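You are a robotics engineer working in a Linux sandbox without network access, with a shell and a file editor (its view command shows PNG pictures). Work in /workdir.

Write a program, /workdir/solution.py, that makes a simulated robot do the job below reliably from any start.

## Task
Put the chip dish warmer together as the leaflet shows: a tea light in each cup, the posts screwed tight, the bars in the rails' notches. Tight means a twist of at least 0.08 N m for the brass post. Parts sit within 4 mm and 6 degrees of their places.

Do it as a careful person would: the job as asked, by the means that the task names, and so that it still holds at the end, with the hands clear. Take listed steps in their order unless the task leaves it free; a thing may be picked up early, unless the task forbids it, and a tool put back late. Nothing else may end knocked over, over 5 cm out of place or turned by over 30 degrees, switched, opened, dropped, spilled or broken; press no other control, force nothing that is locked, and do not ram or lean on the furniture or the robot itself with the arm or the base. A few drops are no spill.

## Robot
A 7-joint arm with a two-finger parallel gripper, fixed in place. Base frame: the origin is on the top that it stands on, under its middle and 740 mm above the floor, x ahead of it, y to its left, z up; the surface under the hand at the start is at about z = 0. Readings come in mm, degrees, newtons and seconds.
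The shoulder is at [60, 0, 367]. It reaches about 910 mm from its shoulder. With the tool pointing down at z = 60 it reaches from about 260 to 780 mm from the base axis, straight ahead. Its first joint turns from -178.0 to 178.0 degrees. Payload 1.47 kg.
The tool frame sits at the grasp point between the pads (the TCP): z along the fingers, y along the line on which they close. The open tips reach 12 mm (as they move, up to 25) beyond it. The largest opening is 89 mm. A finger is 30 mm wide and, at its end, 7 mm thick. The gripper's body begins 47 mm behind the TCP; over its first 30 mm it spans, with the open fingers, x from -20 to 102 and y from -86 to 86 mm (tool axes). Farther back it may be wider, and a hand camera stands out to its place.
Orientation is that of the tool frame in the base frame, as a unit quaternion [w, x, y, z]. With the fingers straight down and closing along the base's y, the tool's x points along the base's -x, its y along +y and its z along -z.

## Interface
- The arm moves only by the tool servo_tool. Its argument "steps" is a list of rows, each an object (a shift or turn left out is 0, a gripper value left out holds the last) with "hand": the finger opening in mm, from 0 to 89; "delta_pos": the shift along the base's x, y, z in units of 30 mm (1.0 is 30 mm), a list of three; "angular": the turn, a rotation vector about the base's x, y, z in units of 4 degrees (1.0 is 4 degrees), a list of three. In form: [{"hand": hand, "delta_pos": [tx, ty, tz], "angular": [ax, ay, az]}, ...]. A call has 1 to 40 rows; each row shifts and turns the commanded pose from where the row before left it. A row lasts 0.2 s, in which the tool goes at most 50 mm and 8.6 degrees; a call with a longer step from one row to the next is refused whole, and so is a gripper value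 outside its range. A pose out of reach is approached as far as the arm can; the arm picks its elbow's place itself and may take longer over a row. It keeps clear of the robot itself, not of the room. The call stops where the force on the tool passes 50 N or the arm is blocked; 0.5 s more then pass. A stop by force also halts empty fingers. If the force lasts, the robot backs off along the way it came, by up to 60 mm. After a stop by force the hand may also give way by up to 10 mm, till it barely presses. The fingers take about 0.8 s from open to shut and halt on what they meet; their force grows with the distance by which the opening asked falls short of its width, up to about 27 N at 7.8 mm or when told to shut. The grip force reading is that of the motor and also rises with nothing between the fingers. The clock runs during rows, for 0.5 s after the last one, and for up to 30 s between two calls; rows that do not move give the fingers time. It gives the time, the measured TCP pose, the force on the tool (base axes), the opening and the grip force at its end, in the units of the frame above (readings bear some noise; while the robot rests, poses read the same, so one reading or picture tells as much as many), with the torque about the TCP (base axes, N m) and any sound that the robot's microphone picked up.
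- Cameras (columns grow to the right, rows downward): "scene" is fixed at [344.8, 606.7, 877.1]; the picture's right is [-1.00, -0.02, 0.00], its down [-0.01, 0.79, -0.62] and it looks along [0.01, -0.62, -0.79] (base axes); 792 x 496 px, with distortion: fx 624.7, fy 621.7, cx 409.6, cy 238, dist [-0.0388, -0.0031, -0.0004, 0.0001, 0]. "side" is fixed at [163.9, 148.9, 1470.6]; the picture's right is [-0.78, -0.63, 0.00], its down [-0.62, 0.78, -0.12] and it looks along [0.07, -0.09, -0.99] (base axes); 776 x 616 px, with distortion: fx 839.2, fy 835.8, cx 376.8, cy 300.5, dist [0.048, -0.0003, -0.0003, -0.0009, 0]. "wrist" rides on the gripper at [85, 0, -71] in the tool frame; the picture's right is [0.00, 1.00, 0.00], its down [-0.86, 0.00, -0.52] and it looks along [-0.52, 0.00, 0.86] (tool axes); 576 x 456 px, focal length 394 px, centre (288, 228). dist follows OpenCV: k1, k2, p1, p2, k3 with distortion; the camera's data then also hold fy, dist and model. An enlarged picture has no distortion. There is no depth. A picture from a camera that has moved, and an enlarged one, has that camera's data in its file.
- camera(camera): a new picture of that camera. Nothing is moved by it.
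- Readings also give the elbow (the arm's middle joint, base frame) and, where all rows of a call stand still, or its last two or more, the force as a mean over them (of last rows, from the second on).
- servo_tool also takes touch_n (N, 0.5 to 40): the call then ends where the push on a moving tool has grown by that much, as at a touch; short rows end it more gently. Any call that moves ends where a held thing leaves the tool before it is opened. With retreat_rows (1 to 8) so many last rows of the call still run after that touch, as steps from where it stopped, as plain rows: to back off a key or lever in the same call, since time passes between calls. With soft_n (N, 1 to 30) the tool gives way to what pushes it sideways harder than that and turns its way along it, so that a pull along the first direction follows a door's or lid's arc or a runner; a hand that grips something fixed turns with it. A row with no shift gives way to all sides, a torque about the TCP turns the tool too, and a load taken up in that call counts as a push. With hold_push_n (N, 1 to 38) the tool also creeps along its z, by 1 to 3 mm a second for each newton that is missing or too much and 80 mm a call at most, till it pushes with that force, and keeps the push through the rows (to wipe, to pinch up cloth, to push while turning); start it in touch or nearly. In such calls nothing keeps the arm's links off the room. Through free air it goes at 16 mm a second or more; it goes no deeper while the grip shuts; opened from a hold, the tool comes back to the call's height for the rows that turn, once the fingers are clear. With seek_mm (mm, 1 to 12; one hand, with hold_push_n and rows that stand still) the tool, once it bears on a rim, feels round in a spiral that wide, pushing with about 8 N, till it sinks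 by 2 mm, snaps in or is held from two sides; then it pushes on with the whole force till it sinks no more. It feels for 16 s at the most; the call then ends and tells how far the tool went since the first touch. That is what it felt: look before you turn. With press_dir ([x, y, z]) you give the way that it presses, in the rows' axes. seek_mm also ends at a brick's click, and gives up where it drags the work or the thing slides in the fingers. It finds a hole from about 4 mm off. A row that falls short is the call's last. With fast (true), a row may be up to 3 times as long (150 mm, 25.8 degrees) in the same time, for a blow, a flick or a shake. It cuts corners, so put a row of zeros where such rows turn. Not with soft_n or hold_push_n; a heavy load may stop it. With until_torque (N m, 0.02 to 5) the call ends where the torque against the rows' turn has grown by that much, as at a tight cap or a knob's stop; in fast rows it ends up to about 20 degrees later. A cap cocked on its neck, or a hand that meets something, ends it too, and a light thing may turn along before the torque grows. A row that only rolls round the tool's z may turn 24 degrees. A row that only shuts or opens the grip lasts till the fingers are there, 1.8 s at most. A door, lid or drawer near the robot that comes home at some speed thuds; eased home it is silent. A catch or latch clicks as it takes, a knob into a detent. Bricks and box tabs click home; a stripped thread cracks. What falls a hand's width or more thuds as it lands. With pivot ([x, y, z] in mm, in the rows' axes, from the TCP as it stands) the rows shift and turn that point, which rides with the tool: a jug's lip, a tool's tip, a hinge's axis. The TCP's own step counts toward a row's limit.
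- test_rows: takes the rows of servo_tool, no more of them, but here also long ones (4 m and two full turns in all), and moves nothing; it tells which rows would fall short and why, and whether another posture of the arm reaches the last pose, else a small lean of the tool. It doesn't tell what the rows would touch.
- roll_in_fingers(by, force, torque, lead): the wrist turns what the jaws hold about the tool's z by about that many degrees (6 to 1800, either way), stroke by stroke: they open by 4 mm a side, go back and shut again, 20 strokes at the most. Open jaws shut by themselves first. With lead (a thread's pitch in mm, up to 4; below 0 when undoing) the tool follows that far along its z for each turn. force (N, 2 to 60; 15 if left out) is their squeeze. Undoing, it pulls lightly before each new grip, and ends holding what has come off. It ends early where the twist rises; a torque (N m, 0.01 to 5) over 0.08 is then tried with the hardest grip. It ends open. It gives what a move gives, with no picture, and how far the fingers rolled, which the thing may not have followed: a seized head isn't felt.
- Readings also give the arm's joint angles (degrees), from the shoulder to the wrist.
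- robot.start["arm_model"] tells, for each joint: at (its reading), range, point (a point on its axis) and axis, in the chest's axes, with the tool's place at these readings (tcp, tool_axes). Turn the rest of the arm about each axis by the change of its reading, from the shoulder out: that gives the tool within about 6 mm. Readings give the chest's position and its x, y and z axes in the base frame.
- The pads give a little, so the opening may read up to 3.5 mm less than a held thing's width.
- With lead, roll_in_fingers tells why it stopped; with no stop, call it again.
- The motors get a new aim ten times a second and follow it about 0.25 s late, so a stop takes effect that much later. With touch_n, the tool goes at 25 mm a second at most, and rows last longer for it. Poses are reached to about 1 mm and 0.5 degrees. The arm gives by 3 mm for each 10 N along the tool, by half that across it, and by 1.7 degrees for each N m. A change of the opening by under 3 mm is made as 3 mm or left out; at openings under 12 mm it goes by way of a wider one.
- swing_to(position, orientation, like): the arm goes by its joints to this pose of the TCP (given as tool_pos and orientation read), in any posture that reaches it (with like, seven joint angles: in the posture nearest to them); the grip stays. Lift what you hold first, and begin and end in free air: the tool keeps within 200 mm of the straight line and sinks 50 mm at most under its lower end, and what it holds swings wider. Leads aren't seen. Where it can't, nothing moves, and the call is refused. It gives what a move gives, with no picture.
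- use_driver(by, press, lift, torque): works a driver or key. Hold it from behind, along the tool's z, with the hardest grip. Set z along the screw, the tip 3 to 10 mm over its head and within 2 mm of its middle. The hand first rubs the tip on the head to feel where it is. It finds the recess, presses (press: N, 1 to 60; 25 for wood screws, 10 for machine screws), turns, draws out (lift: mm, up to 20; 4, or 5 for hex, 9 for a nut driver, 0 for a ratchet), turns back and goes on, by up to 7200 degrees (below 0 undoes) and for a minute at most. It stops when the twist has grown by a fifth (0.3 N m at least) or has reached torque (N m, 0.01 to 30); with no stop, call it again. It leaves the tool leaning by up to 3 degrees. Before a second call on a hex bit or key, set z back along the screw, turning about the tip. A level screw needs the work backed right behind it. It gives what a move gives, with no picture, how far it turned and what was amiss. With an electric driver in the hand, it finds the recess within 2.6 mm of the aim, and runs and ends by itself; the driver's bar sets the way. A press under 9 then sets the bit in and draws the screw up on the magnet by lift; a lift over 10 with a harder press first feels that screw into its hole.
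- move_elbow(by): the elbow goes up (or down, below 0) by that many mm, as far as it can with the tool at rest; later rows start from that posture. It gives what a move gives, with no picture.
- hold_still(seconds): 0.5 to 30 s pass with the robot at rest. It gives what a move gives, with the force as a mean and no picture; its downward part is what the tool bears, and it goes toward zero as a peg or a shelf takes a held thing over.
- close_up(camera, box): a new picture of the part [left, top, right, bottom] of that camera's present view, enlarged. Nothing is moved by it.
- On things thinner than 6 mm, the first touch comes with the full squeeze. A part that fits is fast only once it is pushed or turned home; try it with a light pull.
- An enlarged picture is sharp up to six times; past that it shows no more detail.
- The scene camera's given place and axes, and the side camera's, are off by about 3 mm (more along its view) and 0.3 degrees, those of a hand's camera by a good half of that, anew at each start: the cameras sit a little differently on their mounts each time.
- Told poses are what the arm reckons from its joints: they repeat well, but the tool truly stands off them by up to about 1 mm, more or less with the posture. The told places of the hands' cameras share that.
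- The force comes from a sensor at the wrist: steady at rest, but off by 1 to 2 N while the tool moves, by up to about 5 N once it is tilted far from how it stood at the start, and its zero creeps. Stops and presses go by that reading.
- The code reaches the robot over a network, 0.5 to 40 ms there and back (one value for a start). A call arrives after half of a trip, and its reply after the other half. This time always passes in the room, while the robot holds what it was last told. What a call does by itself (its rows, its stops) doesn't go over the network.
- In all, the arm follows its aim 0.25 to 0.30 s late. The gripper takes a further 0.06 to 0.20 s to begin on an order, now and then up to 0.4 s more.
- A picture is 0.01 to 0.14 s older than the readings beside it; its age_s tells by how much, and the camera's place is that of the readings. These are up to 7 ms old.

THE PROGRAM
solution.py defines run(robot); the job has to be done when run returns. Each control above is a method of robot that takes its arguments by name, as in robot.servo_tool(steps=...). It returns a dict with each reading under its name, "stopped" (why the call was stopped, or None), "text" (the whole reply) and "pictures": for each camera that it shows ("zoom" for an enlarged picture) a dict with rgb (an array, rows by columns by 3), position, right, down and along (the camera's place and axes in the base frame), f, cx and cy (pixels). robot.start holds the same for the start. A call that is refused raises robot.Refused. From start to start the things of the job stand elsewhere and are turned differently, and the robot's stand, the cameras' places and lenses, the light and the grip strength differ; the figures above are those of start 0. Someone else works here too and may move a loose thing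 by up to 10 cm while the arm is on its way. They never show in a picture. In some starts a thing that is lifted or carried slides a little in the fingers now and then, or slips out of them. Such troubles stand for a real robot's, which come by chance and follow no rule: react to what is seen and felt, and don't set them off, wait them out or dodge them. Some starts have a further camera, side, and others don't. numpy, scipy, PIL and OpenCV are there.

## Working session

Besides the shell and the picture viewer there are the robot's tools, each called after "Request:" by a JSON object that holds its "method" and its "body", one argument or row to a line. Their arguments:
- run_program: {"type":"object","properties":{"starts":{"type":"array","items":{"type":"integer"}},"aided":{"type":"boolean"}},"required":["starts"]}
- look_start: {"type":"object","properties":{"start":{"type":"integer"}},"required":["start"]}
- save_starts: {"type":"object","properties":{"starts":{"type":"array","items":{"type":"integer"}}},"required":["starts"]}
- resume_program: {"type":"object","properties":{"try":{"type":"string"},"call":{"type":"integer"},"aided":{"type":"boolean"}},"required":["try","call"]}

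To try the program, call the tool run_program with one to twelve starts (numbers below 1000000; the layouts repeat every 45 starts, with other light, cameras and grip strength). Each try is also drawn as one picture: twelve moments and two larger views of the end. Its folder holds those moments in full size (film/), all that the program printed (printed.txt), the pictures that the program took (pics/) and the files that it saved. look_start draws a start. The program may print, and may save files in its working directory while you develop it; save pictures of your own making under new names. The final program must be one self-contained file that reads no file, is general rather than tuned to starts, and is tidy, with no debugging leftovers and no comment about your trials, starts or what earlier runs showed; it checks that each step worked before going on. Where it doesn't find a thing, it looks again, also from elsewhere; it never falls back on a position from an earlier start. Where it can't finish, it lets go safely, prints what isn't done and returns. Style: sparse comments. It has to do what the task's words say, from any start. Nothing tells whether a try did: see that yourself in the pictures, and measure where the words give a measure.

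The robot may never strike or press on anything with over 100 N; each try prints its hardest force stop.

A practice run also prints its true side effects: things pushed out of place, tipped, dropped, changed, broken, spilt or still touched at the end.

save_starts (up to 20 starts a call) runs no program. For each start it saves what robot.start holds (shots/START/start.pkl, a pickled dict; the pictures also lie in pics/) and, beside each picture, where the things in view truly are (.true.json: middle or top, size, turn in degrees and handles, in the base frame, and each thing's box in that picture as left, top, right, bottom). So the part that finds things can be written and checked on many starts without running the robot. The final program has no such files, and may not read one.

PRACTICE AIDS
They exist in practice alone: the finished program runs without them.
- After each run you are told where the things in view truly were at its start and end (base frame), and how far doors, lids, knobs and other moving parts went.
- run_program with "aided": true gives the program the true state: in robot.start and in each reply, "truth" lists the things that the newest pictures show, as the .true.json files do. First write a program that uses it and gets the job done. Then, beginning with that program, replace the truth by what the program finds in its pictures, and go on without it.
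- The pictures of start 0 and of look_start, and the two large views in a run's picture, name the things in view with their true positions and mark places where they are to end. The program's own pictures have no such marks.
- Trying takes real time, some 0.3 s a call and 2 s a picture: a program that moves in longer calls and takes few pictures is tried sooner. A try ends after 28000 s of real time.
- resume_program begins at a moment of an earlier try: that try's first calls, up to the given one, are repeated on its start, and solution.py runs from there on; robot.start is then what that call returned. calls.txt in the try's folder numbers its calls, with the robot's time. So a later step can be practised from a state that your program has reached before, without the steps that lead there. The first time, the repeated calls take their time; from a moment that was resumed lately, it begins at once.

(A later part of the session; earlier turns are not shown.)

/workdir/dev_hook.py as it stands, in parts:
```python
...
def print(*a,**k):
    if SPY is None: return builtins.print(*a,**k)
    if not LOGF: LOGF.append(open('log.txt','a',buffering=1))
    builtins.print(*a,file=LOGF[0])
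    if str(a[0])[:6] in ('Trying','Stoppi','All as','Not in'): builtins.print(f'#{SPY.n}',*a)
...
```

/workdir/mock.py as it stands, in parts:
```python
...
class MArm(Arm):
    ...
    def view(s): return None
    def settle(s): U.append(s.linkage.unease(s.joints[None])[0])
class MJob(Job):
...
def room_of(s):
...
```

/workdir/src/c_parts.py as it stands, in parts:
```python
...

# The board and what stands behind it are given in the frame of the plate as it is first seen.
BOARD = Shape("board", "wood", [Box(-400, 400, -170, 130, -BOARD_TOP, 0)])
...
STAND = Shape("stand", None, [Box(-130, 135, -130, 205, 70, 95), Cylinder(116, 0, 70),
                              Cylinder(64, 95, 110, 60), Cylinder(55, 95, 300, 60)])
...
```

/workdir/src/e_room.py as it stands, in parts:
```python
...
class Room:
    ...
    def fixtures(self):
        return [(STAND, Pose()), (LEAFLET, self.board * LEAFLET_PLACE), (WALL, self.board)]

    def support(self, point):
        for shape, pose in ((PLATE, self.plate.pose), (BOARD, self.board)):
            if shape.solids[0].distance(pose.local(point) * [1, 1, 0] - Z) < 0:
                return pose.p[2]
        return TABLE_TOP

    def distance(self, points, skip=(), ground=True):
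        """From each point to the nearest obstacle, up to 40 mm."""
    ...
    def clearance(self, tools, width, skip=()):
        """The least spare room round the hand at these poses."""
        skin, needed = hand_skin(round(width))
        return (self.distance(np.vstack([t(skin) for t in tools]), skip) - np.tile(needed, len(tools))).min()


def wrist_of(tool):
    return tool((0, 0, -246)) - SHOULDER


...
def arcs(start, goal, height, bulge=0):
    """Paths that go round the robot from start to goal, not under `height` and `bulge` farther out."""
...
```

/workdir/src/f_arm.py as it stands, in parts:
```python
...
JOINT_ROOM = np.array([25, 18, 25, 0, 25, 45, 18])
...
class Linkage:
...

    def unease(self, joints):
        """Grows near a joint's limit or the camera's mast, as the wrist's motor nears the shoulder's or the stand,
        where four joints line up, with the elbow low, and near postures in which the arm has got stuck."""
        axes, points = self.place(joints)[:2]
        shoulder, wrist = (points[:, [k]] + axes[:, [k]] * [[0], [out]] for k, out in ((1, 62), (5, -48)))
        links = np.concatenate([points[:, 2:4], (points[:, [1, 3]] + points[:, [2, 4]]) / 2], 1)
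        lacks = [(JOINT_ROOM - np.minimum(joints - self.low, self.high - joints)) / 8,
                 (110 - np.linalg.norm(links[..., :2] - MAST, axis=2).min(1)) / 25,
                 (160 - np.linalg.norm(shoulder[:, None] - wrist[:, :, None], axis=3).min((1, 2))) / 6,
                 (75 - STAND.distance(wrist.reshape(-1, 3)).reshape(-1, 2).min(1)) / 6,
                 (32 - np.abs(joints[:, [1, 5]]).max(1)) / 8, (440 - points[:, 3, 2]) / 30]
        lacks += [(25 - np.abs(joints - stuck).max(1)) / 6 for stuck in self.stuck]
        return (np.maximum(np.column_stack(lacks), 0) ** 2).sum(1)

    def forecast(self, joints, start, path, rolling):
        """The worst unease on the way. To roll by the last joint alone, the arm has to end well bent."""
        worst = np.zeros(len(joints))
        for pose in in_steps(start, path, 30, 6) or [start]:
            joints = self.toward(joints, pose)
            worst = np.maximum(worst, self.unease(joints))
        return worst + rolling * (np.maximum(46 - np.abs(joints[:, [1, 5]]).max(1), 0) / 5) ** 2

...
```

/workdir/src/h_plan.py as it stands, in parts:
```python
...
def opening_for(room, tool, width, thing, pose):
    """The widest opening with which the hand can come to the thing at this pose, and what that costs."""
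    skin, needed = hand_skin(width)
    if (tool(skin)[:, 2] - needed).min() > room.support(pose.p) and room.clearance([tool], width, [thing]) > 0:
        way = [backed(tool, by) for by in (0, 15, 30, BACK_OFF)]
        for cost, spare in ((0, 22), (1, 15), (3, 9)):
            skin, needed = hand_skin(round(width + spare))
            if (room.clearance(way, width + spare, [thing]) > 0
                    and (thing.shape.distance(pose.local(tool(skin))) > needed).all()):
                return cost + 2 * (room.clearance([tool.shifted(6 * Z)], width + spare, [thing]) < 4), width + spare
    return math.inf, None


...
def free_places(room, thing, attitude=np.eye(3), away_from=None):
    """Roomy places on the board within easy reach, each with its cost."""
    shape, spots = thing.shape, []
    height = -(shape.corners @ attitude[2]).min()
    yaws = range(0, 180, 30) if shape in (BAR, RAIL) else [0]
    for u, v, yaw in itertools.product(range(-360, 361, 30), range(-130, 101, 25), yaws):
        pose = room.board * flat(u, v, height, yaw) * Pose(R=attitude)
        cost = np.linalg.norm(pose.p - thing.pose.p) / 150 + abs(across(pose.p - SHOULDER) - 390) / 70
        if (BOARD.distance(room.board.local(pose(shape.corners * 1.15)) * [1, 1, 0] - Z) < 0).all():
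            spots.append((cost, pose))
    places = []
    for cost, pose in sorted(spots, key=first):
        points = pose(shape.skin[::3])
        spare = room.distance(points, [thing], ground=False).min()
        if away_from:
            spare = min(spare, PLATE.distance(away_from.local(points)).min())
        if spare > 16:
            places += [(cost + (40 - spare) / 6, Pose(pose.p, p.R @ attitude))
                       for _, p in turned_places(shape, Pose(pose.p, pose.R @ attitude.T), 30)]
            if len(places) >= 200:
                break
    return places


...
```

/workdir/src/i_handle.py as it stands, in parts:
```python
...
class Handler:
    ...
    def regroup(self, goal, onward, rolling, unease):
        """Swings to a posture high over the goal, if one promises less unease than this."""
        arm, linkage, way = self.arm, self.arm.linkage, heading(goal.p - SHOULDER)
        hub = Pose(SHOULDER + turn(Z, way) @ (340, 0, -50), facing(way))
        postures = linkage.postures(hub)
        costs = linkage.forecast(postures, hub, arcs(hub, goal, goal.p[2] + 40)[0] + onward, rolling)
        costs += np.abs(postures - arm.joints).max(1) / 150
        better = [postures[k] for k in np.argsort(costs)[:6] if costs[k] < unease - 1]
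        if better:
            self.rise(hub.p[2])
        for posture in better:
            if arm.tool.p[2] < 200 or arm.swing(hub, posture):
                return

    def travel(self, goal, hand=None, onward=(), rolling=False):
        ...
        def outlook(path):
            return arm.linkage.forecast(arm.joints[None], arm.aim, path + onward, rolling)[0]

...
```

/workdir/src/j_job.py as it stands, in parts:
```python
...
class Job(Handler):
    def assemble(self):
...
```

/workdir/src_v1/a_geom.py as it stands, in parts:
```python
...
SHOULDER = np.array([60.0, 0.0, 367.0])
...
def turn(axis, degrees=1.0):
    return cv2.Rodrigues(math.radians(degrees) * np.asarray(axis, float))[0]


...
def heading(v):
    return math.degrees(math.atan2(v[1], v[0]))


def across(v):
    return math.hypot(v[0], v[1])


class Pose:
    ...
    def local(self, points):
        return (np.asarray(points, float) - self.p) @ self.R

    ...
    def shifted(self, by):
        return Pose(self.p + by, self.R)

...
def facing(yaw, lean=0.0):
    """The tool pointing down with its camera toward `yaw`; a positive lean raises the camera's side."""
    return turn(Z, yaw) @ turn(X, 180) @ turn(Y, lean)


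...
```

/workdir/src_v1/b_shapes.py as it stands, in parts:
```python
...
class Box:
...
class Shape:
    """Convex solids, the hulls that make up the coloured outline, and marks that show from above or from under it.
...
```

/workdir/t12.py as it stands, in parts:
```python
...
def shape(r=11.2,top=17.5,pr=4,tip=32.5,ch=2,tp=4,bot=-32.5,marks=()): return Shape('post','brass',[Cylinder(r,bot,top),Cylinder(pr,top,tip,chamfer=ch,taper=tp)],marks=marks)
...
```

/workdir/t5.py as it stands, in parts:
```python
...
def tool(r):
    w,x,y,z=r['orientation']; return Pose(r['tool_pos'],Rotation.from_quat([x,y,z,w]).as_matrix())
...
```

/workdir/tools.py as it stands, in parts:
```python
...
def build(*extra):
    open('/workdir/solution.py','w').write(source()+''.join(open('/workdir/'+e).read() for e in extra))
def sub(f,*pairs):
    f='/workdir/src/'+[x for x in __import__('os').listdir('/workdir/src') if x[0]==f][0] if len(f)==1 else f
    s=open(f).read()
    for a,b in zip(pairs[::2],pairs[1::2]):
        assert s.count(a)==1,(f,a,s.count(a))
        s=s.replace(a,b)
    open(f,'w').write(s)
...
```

```bash
cd /workdir && python3 - <<'E'
from tools import *
sub('c','''# The board and what''','''WARMER = Shape("warmer", None, [Box(-125, 125, -75, 75, -14, 74)])

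# The board and what''')
sub('e','''    def support(self, point):''','''    def headroom(self, points):
        """From each point to the nearest of the large obstacles."""
        bulk = self.fixtures() + [(WARMER, self.plate.pose), (BOARD, self.board.shifted(30 * Z))]
        return np.min([shape.distance(pose.local(points)) for shape, pose in bulk], axis=0)

    def support(self, point):''')
sub('f','''    def unease(self, joints):
        """Grows near a joint's limit or the camera's mast, as the wrist's motor nears the shoulder's or the stand,''',
'''    def unease(self, joints, room):
        """Grows near a joint's limit or the camera's mast, as the wrist's motor nears the shoulder's or an obstacle,''',
'''(75 - STAND.distance(wrist.reshape(-1, 3)).reshape(-1, 2).min(1)) / 6''','''(75 - room.headroom(wrist.reshape(-1, 3)).reshape(-1, 2).min(1)) / 6''',
'''def forecast(self, joints, start, path, rolling):''','''def forecast(self, joints, start, path, rolling, room):''',
'''self.unease(joints))''','''self.unease(joints, room))''')
sub('i','''+ onward, rolling)
''','''+ onward, rolling, self.room)
''','''path + onward, rolling)[0]''','''path + onward, rolling, self.room)[0]''')
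sub('h','''                return cost + 2 * (room.clearance([tool.shifted(6 * Z)], width + spare, [thing]) < 4), width + spare
''','''                cost += 2 * (room.clearance([tool.shifted(6 * Z)], width + spare, [thing]) < 4)
                return cost + (max(0, 125 - room.headroom(wrist_of(tool) + SHOULDER)) / 25) ** 2, width + spare
''')
sub('mock.py','s.linkage.unease(s.joints[None])','s.linkage.unease(s.joints[None],s.job.room)')
E
(python3 mock.py 24 27 30 5 8 12 16 1 2 3 > m1.txt &  python3 mock.py 4 23 0 10 25 33 20 32 37 38 > m2.txt; wait); cat m1.txt m2.txt| cut -c1-220
```

```text
24 ok 16 16s rows 270s picks 25 unwinds 9+0 limits 2 U [1.6 2.1 2.9] ['E51', 'E53', 'E51', 'E74'] 
27 ok 16 16s rows 295s picks 25 unwinds 7+0 limits 0 U [1.4 1.9 2.8] ['E67', 'E54', 'E56', 'E74'] 
30 ok 16 17s rows 290s picks 24 unwinds 9+0 limits 0 U [0.4 0.4 0.8] ['E69', 'E54', 'E44', 'E58'] 
5 ok 16 16s rows 256s picks 22 unwinds 8+0 limits 0 U [0.4 1.1 2. ] ['E60', 'E43', 'E51', 'E58'] 
8 ok 16 19s rows 295s picks 23 unwinds 10+0 limits 0 U [4.9 5.8 7. ] ['E63', 'E47', 'E56', 'E82'] 
12 ok 16 19s rows 296s picks 24 unwinds 10+0 limits 0 U [1.  1.4 3.6] ['E57', 'E54', 'E51', 'E68'] 
16 ok 16 20s rows 266s picks 22 unwinds 9+0 limits 0 U [0.5 0.7 1.5] ['E63', 'E51', 'E42', 'E69'] 
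1 ok 16 20s rows 296s picks 25 unwinds 10+0 limits 0 U [2.6 3.5 5. ] ['E78', 'E52', 'E59', 'E48'] 
2 ok 16 17s rows 279s picks 26 unwinds 11+0 limits 3 U [0.7 3.4 3.8] ['E56', 'E54', 'E51', 'E68'] 
3 ok 16 18s rows 270s picks 23 unwinds 7+0 limits 0 U [1.  1.2 2. ] ['E52', 'E54', 'E66', 'E58'] 
4 ok 16 18s rows 293s picks 30 unwinds 6+1 limits 6 U [1.2 2.8 4.7] ['E58', 'E48', 'E54', 'E58'] 
23 ok 16 20s rows 309s picks 28 unwinds 9+1 limits 4 U [0.4 1.2 7.7] ['E58', 'E69', 'E53', 'E64'] 
0 ok 16 19s rows 294s picks 25 unwinds 8+0 limits 0 U [2.2 3.5 5.1] ['E56', 'E53', 'E60', 'E76'] 
10 ok 16 20s rows 301s picks 25 unwinds 8+0 limits 0 U [0.8 1.2 1.3] ['E38', 'E54', 'E70', 'E68'] 
25 ok 16 14s rows 283s picks 21 unwinds 10+0 limits 0 U [1.  1.3 2. ] ['E60', 'E62', 'E52', 'E61'] 
33 ok 16 20s rows 279s picks 23 unwinds 8+0 limits 0 U [0.2 0.4 1. ] ['E75', 'E54', 'E71', 'E58'] 
20 ok 16 20s rows 307s picks 25 unwinds 6+1 limits 0 U [4.8 5.1 5.8] ['E48', 'E39', 'E42', 'E63'] 
32 ok 16 19s rows 287s picks 24 unwinds 9+0 limits 0 U [0.2 1.1 1.5] ['E47', 'E52', 'E59', 'E61'] 
37 ok 16 21s rows 308s picks 25 unwinds 10+0 limits 0 U [0.5 1.8 1.9] ['E53', 'E42', 'E53', 'E70'] 
38 ok 16 21s rows 304s picks 28 unwinds 9+0 limits 3 U [0.5 0.8 3.9] ['E61', 'E53', 'E58', 'E70'] 
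```

```bash
cd /workdir && (python3 mock.py 4 2 > m1.txt &  python3 mock.py 38 24 > m2.txt; wait); cat m1.txt m2.txt | sed 's/.*SLIDE//; s/ cup([^ ]*//g; s/ tea(l0,t-\?[0-9]*)>l0,t-\?[0-9]*,o15//g'
```

```text
UNWIND[25]UNWIND[116] LIMIT[ 29.  43.  23. 126. -70.  73. 172.] pos(l55,t-89)>l-35,t-8,o15UNWIND[63] pos(l0,t7)E58>l0,t-4,o15 LIMIT[   1.   72.   68.  144. -102.  115.  174.] LIMIT[   3.   74.   64.  145. -101.  117.  181.] LIMIT[  -2.   71.   63.  147. -104.  115.  178.] pos(l55,t-72) LIMIT[  -4.   70.   67.  149. -102.  116.  177.] LIMIT[ -42.  -34.  -27.  236.  -14. -176. -184.]LOADSWING[263]>l-35,t-8,o15 pos(l0,t7)E48>l0,t3,o15UNWIND[178] pos(l-35,t64)>l55,t-46,o15 pos(l0,t2)E54>l0,t4,o15 pos(l0,t-69)>l-0,t-44,o15 pos(l-35,t47)>l55,t-42,o15UNWIND[183] pos(l0,t5)E58>l0,t-2,o15 rai(l0,t-47)>l0,t-90,o15 rai(l-30,t-55)>l-30,t-88,o15 bar(l0,t53)>l0,t6,o15 bar(l0,t59)>l0,t-5,o15 bar(l-10,t45)>l-10,t16,o15 bar(l-20,t33)>l-20,t-15,o15
UNWIND[25]UNWIND[113]UNWIND[168] pos(l-35,t-35)>l55,t-42,o15UNWIND[192] pos(l0,t5)E56>l0,t-4,o15UNWIND[196] pos(l55,t-52)>l-35,t-10,o15UNWIND[131] pos(l0,t5)E54>l0,t3,o15UNWIND[109] LIMIT[  15.   25.   -2.  149.  104.   49. -173.] LIMIT[  16.   27.   -2.  148.  106.   49. -174.] LIMIT[  19.   28.    1.  146.  110.   48. -173.] pos(l50,t47)>l-40,t16,o15UNWIND[95] pos(l0,t2)E51>l0,t4,o15UNWIND[30] pos(l55,t-97)>l-35,t-13,o15UNWIND[94] pos(l0,t2)E68>l0,t-2,o15 rai(l0,t-56)>l0,t-90,o15 rai(l-30,t-60)>l-30,t-88,o15 bar(l0,t53)>l0,t6,o15 bar(l0,t59)>l0,t-5,o15 bar(l-10,t45)>l-10,t16,o15 bar(l-20,t33)>l-20,t-15,o15
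UNWIND[124]UNWIND[171] pos(l-35,t68)>l55,t-46,o15 pos(l0,t1)E61>l0,t-5,o15 pos(l-35,t21)>l55,t-41,o15UNWIND[186] pos(l0,t6)E53>l0,t0,o15 pos(l-0,t-40)>l-0,t-41,o15 pos(l55,t-40)>l-35,t-5,o15 pos(l0,t-6)E58>l0,t4,o15UNWIND[96] LIMIT[  12.   36.  -18.  131.   56.   72. -173.] LIMIT[  13.   37.  -18.  131.   57.   71. -173.] LIMIT[  15.   35.  -16.  134.   60.   68. -173.] pos(l55,t93)>l-35,t20,o15UNWIND[90] pos(l0,t6)E70>l0,t-1,o15 rai(l0,t-49)>l0,t-90,o15UNWIND[94] rai(l-30,t-54)>l-30,t-89,o15UNWIND[53] bar(l0,t53)>l0,t5,o15 bar(l0,t59)>l0,t-6,o15 bar(l0,t63)>l0,t16,o15UNWIND[22] bar(l-10,t46)>l-10,t-18,o15
UNWIND[25] pos(l0,t5)E51>l0,t-4,o15UNWIND[106]UNWIND[120] LIMIT[  -6.   29.   19.  143.  107.   38. -172.] LIMIT[  -3.   31.   21.  141.  111.   36. -172.] pos(l50,t44)>l-40,t16,o15UNWIND[94] pos(l0,t2)E53>l0,t3,o15UNWIND[179] pos(l-35,t-49)>l55,t-46,o15UNWIND[195] pos(l0,t2)E51>l0,t4,o15 pos(l-0,t-2)>l-0,t-43,o15 pos(l55,t-43)>l-35,t-13,o15 pos(l0,t2)E74>l0,t-2,o15 rai(l0,t-56)>l0,t-90,o15UNWIND[91] rai(l-30,t-60)>l-30,t-88,o15UNWIND[54] bar(l0,t53)>l0,t6,o15 bar(l0,t66)>l0,t-5,o15 bar(l-10,t45)>l-10,t16,o15 bar(l-20,t33)>l-20,t-15,o15
```

```bash
cd /workdir && python3 - <<'E'
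from tools import *
sub('f','''        lacks = [(JOINT_ROOM - np.minimum(joints - self.low, self.high - joints)) / 8,
''','''        to_limit = np.minimum(joints - self.low, self.high - joints)
        lacks = [(JOINT_ROOM - to_limit) / 8, (JOINT_ROOM / 2 - to_limit) / 3,
''')
sub('f','''(JOINT_ROOM / 2 - to_limit) / 3''','''(np.minimum(JOINT_ROOM, 10) - to_limit) / 3''')
E
(python3 mock.py 4 2 23 8 20 > m1.txt &  python3 mock.py 38 24 0 1 37 > m2.txt; wait); cat m1.txt m2.txt
```

```text
4 ok 16 18s rows 292s picks 24 unwinds 8+0 limits 0 U [1.2 1.4 2.1] ['E58', 'E55', 'E54', 'E58'] 
2 ok 16 18s rows 278s picks 23 unwinds 11+0 limits 0 U [0.7 1.8 3.4] ['E56', 'E54', 'E51', 'E68'] 
23 ok 16 23s rows 309s picks 28 unwinds 9+1 limits 4 U [ 0.4  1.2 18.9] ['E58', 'E69', 'E53', 'E64'] 
8 ok 16 19s rows 295s picks 23 unwinds 10+0 limits 0 U [4.9 5.8 7. ] ['E63', 'E47', 'E56', 'E82'] 
20 ok 16 21s rows 307s picks 25 unwinds 6+1 limits 0 U [4.8 5.1 5.8] ['E48', 'E39', 'E42', 'E63'] 
38 ok 16 22s rows 303s picks 25 unwinds 9+0 limits 0 U [0.4 0.5 0.8] ['E61', 'E53', 'E58', 'E70'] 
24 ok 16 16s rows 269s picks 23 unwinds 9+0 limits 0 U [1.1 1.6 2.1] ['E51', 'E53', 'E51', 'E74'] 
0 ok 16 19s rows 294s picks 25 unwinds 8+0 limits 0 U [2.2 3.5 5.1] ['E56', 'E53', 'E60', 'E76'] 
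1 ok 16 20s rows 296s picks 25 unwinds 10+0 limits 0 U [2.6 3.5 5. ] ['E78', 'E52', 'E59', 'E48'] 
37 ok 16 21s rows 308s picks 25 unwinds 10+0 limits 0 U [0.5 1.9 2.7] ['E53', 'E42', 'E53', 'E70'] 
```

```bash
cd /workdir && cat > t28.py <<'E'
from mock import *
import mock
def regroup(self, goal, onward, rolling, unease):
    arm, linkage, way = self.arm, self.arm.linkage, heading(goal.p - SHOULDER)
    hub = Pose(SHOULDER + turn(Z, way) @ (340, 0, -50), facing(way))
    postures = linkage.postures(hub); a=arcs(hub, goal, goal.p[2] + 40)[0]
    costs = linkage.forecast(postures, hub, a + onward, rolling,self.room)
    if costs.min()>4:
        print('goal',goal.p.round(),'way',round(way),'unease',unease,'end',onward and onward[-1].p.round(),rolling,'load',bool(self.load))
        c1=linkage.forecast(postures, hub, a + onward[:1], False,self.room); c2=linkage.forecast(postures, hub, a + onward, False,self.room)
        for k in np.argsort(costs)[:8]: print('  ',postures[k].round(),costs[k].round(1),c1[k].round(1),c2[k].round(1))
    return Job.regroup(self,goal,onward,rolling,unease)
MJob.regroup=regroup
for s in map(int,sys.argv[1:]):
    job=MJob(room_of(s)); job.search=lambda *a: None; job.assemble()
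E
python3 t28.py 23
```

```text
goal [155. 390. 105.] way 76 unease 54.60670471100652 end [274.   6.  78.] True load False
   [166. -78. -58. 136. -58. 102.  53.] 24.1 24.1 24.1
   [ 166.   78. -122.  136.   58.  102.  -53.] 26.9 10.0 26.9
   [161. -70. -59. 137. -54.  94.  49.] 27.0 27.0 27.0
   [ 172.   70. -121.  137.   54.   94.  -49.] 27.2 18.1 27.2
   [ 178.   61. -121.  138.   49.   87.  -44.] 34.7 32.8 34.7
   [155. -61. -59. 138. -49.  87.  44.] 43.4 43.4 43.4
   [-19.  70. 121. 137. -54.  94.  49.] 54.9 0.3 54.9
   [-14.  78. 122. 136. -58. 102.  53.] 55.7 5.4 55.7
goal [155. 390. 105.] way 76 unease 24.156174697925817 end [274.   6.  78.] True load False
   [166. -78. -58. 136. -58. 102.  53.] 24.1 24.1 24.1
   [ 166.   78. -122.  136.   58.  102.  -53.] 26.9 10.0 26.9
   [161. -70. -59. 137. -54.  94.  49.] 27.0 27.0 27.0
   [ 172.   70. -121.  137.   54.   94.  -49.] 27.2 18.1 27.2
   [ 178.   61. -121.  138.   49.   87.  -44.] 34.7 32.8 34.7
   [155. -61. -59. 138. -49.  87.  44.] 43.4 43.4 43.4
   [-19.  70. 121. 137. -54.  94.  49.] 54.9 0.3 54.9
   [-14.  78. 122. 136. -58. 102.  53.] 55.7 5.4 55.7
```

```bash
cd /workdir && python3 - <<'E'
from tools import *
sub('h','''        cost = np.linalg.norm(pose.p - thing.pose.p) / 150 + abs(across(pose.p - SHOULDER) - 390) / 70
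''','''        cost = (across(pose.p - thing.pose.p) + across(pose.p - room.plate.pose.p) / 2) / 150
        cost += abs(across(pose.p - SHOULDER) - 390) / 70
''','''    """Roomy places on the board within easy reach, each with its cost."""''','''    """Roomy places on the board, within easy reach and on the way to the plate, each with its cost."""''')
E
(python3 mock.py $(seq 0 22) > m1.txt &  python3 mock.py $(seq 23 44) > m2.txt; wait); cat m1.txt m2.txt | cut -c1-120
```

```text
0 ok 16 18s rows 293s picks 25 unwinds 8+0 limits 0 U [1.2 3.5 5.1] ['E56', 'E53', 'E60', 'E71'] 
1 ok 16 21s rows 296s picks 25 unwinds 10+0 limits 0 U [2.6 3.5 5. ] ['E78', 'E52', 'E59', 'E48'] 
2 ok 16 15s rows 277s picks 23 unwinds 11+0 limits 0 U [0.5 1.8 3.4] ['E56', 'E54', 'E51', 'E67'] 
3 ok 16 18s rows 270s picks 23 unwinds 7+0 limits 0 U [1.  1.2 2.3] ['E52', 'E54', 'E66', 'E58'] 
4 ok 16 20s rows 292s picks 24 unwinds 8+0 limits 0 U [1.2 1.4 2.1] ['E58', 'E53', 'E54', 'E58'] 
5 ok 16 16s rows 253s picks 22 unwinds 7+0 limits 0 U [0.8 0.9 1.7] ['E60', 'E56', 'E55', 'E67'] 
6 ok 16 18s rows 284s picks 24 unwinds 8+0 limits 0 U [0.4 0.5 1.2] ['E56', 'E52', 'E66', 'E67'] 
7 ok 16 18s rows 279s picks 24 unwinds 6+0 limits 0 U [1.  1.1 3.5] ['E40', 'E53', 'E51', 'E63'] 
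8 ok 16 20s rows 295s picks 23 unwinds 10+0 limits 0 U [4.9 5.8 7. ] ['E63', 'E47', 'E56', 'E82'] 
9 ok 16 17s rows 283s picks 24 unwinds 7+0 limits 0 U [0.7 1.1 1.3] ['E53', 'E54', 'E56', 'E56'] 
10 ok 16 21s rows 301s picks 25 unwinds 8+0 limits 0 U [0.8 1.3 1.3] ['E38', 'E54', 'E70', 'E68'] 
11 ok 16 18s rows 278s picks 23 unwinds 9+1 limits 0 U [ 0.9  1.  10.6] ['E56', 'E53', 'E51', 'E63'] 
12 ok 16 19s rows 296s picks 24 unwinds 10+0 limits 0 U [0.5 1.4 3.6] ['E57', 'E54', 'E51', 'E67'] 
13 ok 16 20s rows 287s picks 24 unwinds 9+0 limits 0 U [1.1 1.3 2.1] ['E58', 'E53', 'E61', 'E57'] 
14 ok 16 14s rows 272s picks 23 unwinds 11+0 limits 0 U [1.8 5.6 7.5] ['E76', 'E54', 'E52', 'E59'] 
15 ok 16 18s rows 310s picks 26 unwinds 8+0 limits 0 U [0.8 1.1 2.9] ['E55', 'E53', 'E54', 'E70'] 
16 ok 16 20s rows 265s picks 22 unwinds 9+0 limits 0 U [0.4 0.5 1.5] ['E63', 'E51', 'E39', 'E69'] 
17 ok 16 19s rows 274s picks 23 unwinds 7+0 limits 0 U [1.1 1.1 1.2] ['E60', 'E54', 'E57', 'E67'] 
18 ok 16 18s rows 295s picks 25 unwinds 8+0 limits 0 U [ 1.3  2.2 10.3] ['E58', 'E53', 'E51', 'E58'] 
19 ok 16 19s rows 288s picks 24 unwinds 9+0 limits 0 U [0.5 0.5 0.9] ['E38', 'E54', 'E68', 'E58'] 
20 ok 16 21s rows 307s picks 25 unwinds 6+1 limits 0 U [4.8 5.1 5.8] ['E48', 'E39', 'E42', 'E63'] 
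21 ok 16 17s rows 258s picks 22 unwinds 10+0 limits 0 U [0.3 0.4 3.3] ['E56', 'E54', 'E56', 'E58'] 
22 ok 16 20s rows 287s picks 24 unwinds 12+0 limits 0 U [0.6 0.9 1.7] ['E54', 'E64', 'E56', 'E68'] 
23 ok 16 22s rows 308s picks 28 unwinds 8+1 limits 4 U [ 2.4  4.7 18.9] ['E58', 'E71', 'E43', 'E64'] 
24 ok 16 15s rows 268s picks 23 unwinds 9+0 limits 0 U [0.5 0.7 1.3] ['E51', 'E53', 'E56', 'E74'] 
25 ok 16 14s rows 283s picks 21 unwinds 10+0 limits 0 U [1.  1.3 2. ] ['E60', 'E62', 'E52', 'E61'] 
26 ok 16 15s rows 290s picks 25 unwinds 7+0 limits 0 U [1.6 1.9 3.2] ['E56', 'E54', 'E65', 'E40'] 
27 ok 16 19s rows 293s picks 25 unwinds 6+0 limits 0 U [1.  1.4 2.8] ['E67', 'E54', 'E56', 'E63'] 
28 ok 16 22s rows 302s picks 25 unwinds 9+0 limits 0 U [0.4 0.7 1.6] ['E56', 'E54', 'E63', 'E58'] 
29 ok 16 16s rows 267s picks 23 unwinds 7+0 limits 0 U [2.  2.2 3.5] ['E56', 'E48', 'E71', 'E57'] 
30 ok 16 19s rows 288s picks 24 unwinds 9+0 limits 0 U [1.  1.9 2.1] ['E69', 'E54', 'E44', 'E59'] 
31 ok 16 18s rows 288s picks 24 unwinds 7+0 limits 0 U [1.2 2.2 3.5] ['E56', 'E53', 'E42', 'E68'] 
32 ok 16 19s rows 286s picks 24 unwinds 8+0 limits 0 U [1.1 1.5 2.4] ['E47', 'E56', 'E42', 'E69'] 
33 ok 16 22s rows 279s picks 23 unwinds 8+0 limits 0 U [0.2 0.4 1. ] ['E75', 'E54', 'E71', 'E58'] 
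34 ok 16 18s rows 278s picks 23 unwinds 11+0 limits 0 U [1.3 4.5 6.2] ['E56', 'E54', 'E65', 'E69'] 
35 ok 16 17s rows 273s picks 23 unwinds 6+0 limits 0 U [1.  1.5 1.8] ['E45', 'E53', 'E70', 'E64'] 
36 ok 16 18s rows 292s picks 25 unwinds 6+0 limits 0 U [1.1 2.9 4.4] ['E76', 'E52', 'E52', 'E69'] 
37 ok 16 21s rows 307s picks 25 unwinds 10+0 limits 0 U [0.4 1.9 2.7] ['E53', 'E47', 'E60', 'E70'] 
38 ok 16 22s rows 304s picks 25 unwinds 10+0 limits 0 U [0.1 0.3 0.4] ['E54', 'E54', 'E40', 'E70'] 
39 ok 16 20s rows 285s picks 24 unwinds 8+0 limits 0 U [0.8 1.6 1.8] ['E52', 'E55', 'E67', 'E67'] 
40 ok 16 17s rows 271s picks 23 unwinds 9+0 limits 0 U [0.9 1.4 1.5] ['E59', 'E53', 'E49', 'E48'] 
41 ok 16 19s rows 272s picks 23 unwinds 7+0 limits 0 U [0.9 1.4 1.9] ['E46', 'E54', 'E51', 'E58'] 
42 ok 16 20s rows 290s picks 24 unwinds 11+0 limits 0 U [0.2 0.3 0.4] ['E56', 'E54', 'E51', 'E65'] 
43 ok 16 18s rows 296s picks 25 unwinds 8+0 limits 0 U [2.3 4.1 5.8] ['E56', 'E53', 'E64', 'E57'] 
44 ok 16 19s rows 286s picks 24 unwinds 7+0 limits 0 U [0.7 0.8 1. ] ['E59', 'E39', 'E56', 'E58'] 
```

```bash
cd /workdir && python3 -c "
from tools import *; build('dev_hook.py')" && python3 -m py_compile solution.py
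```

```text
(no output)
```

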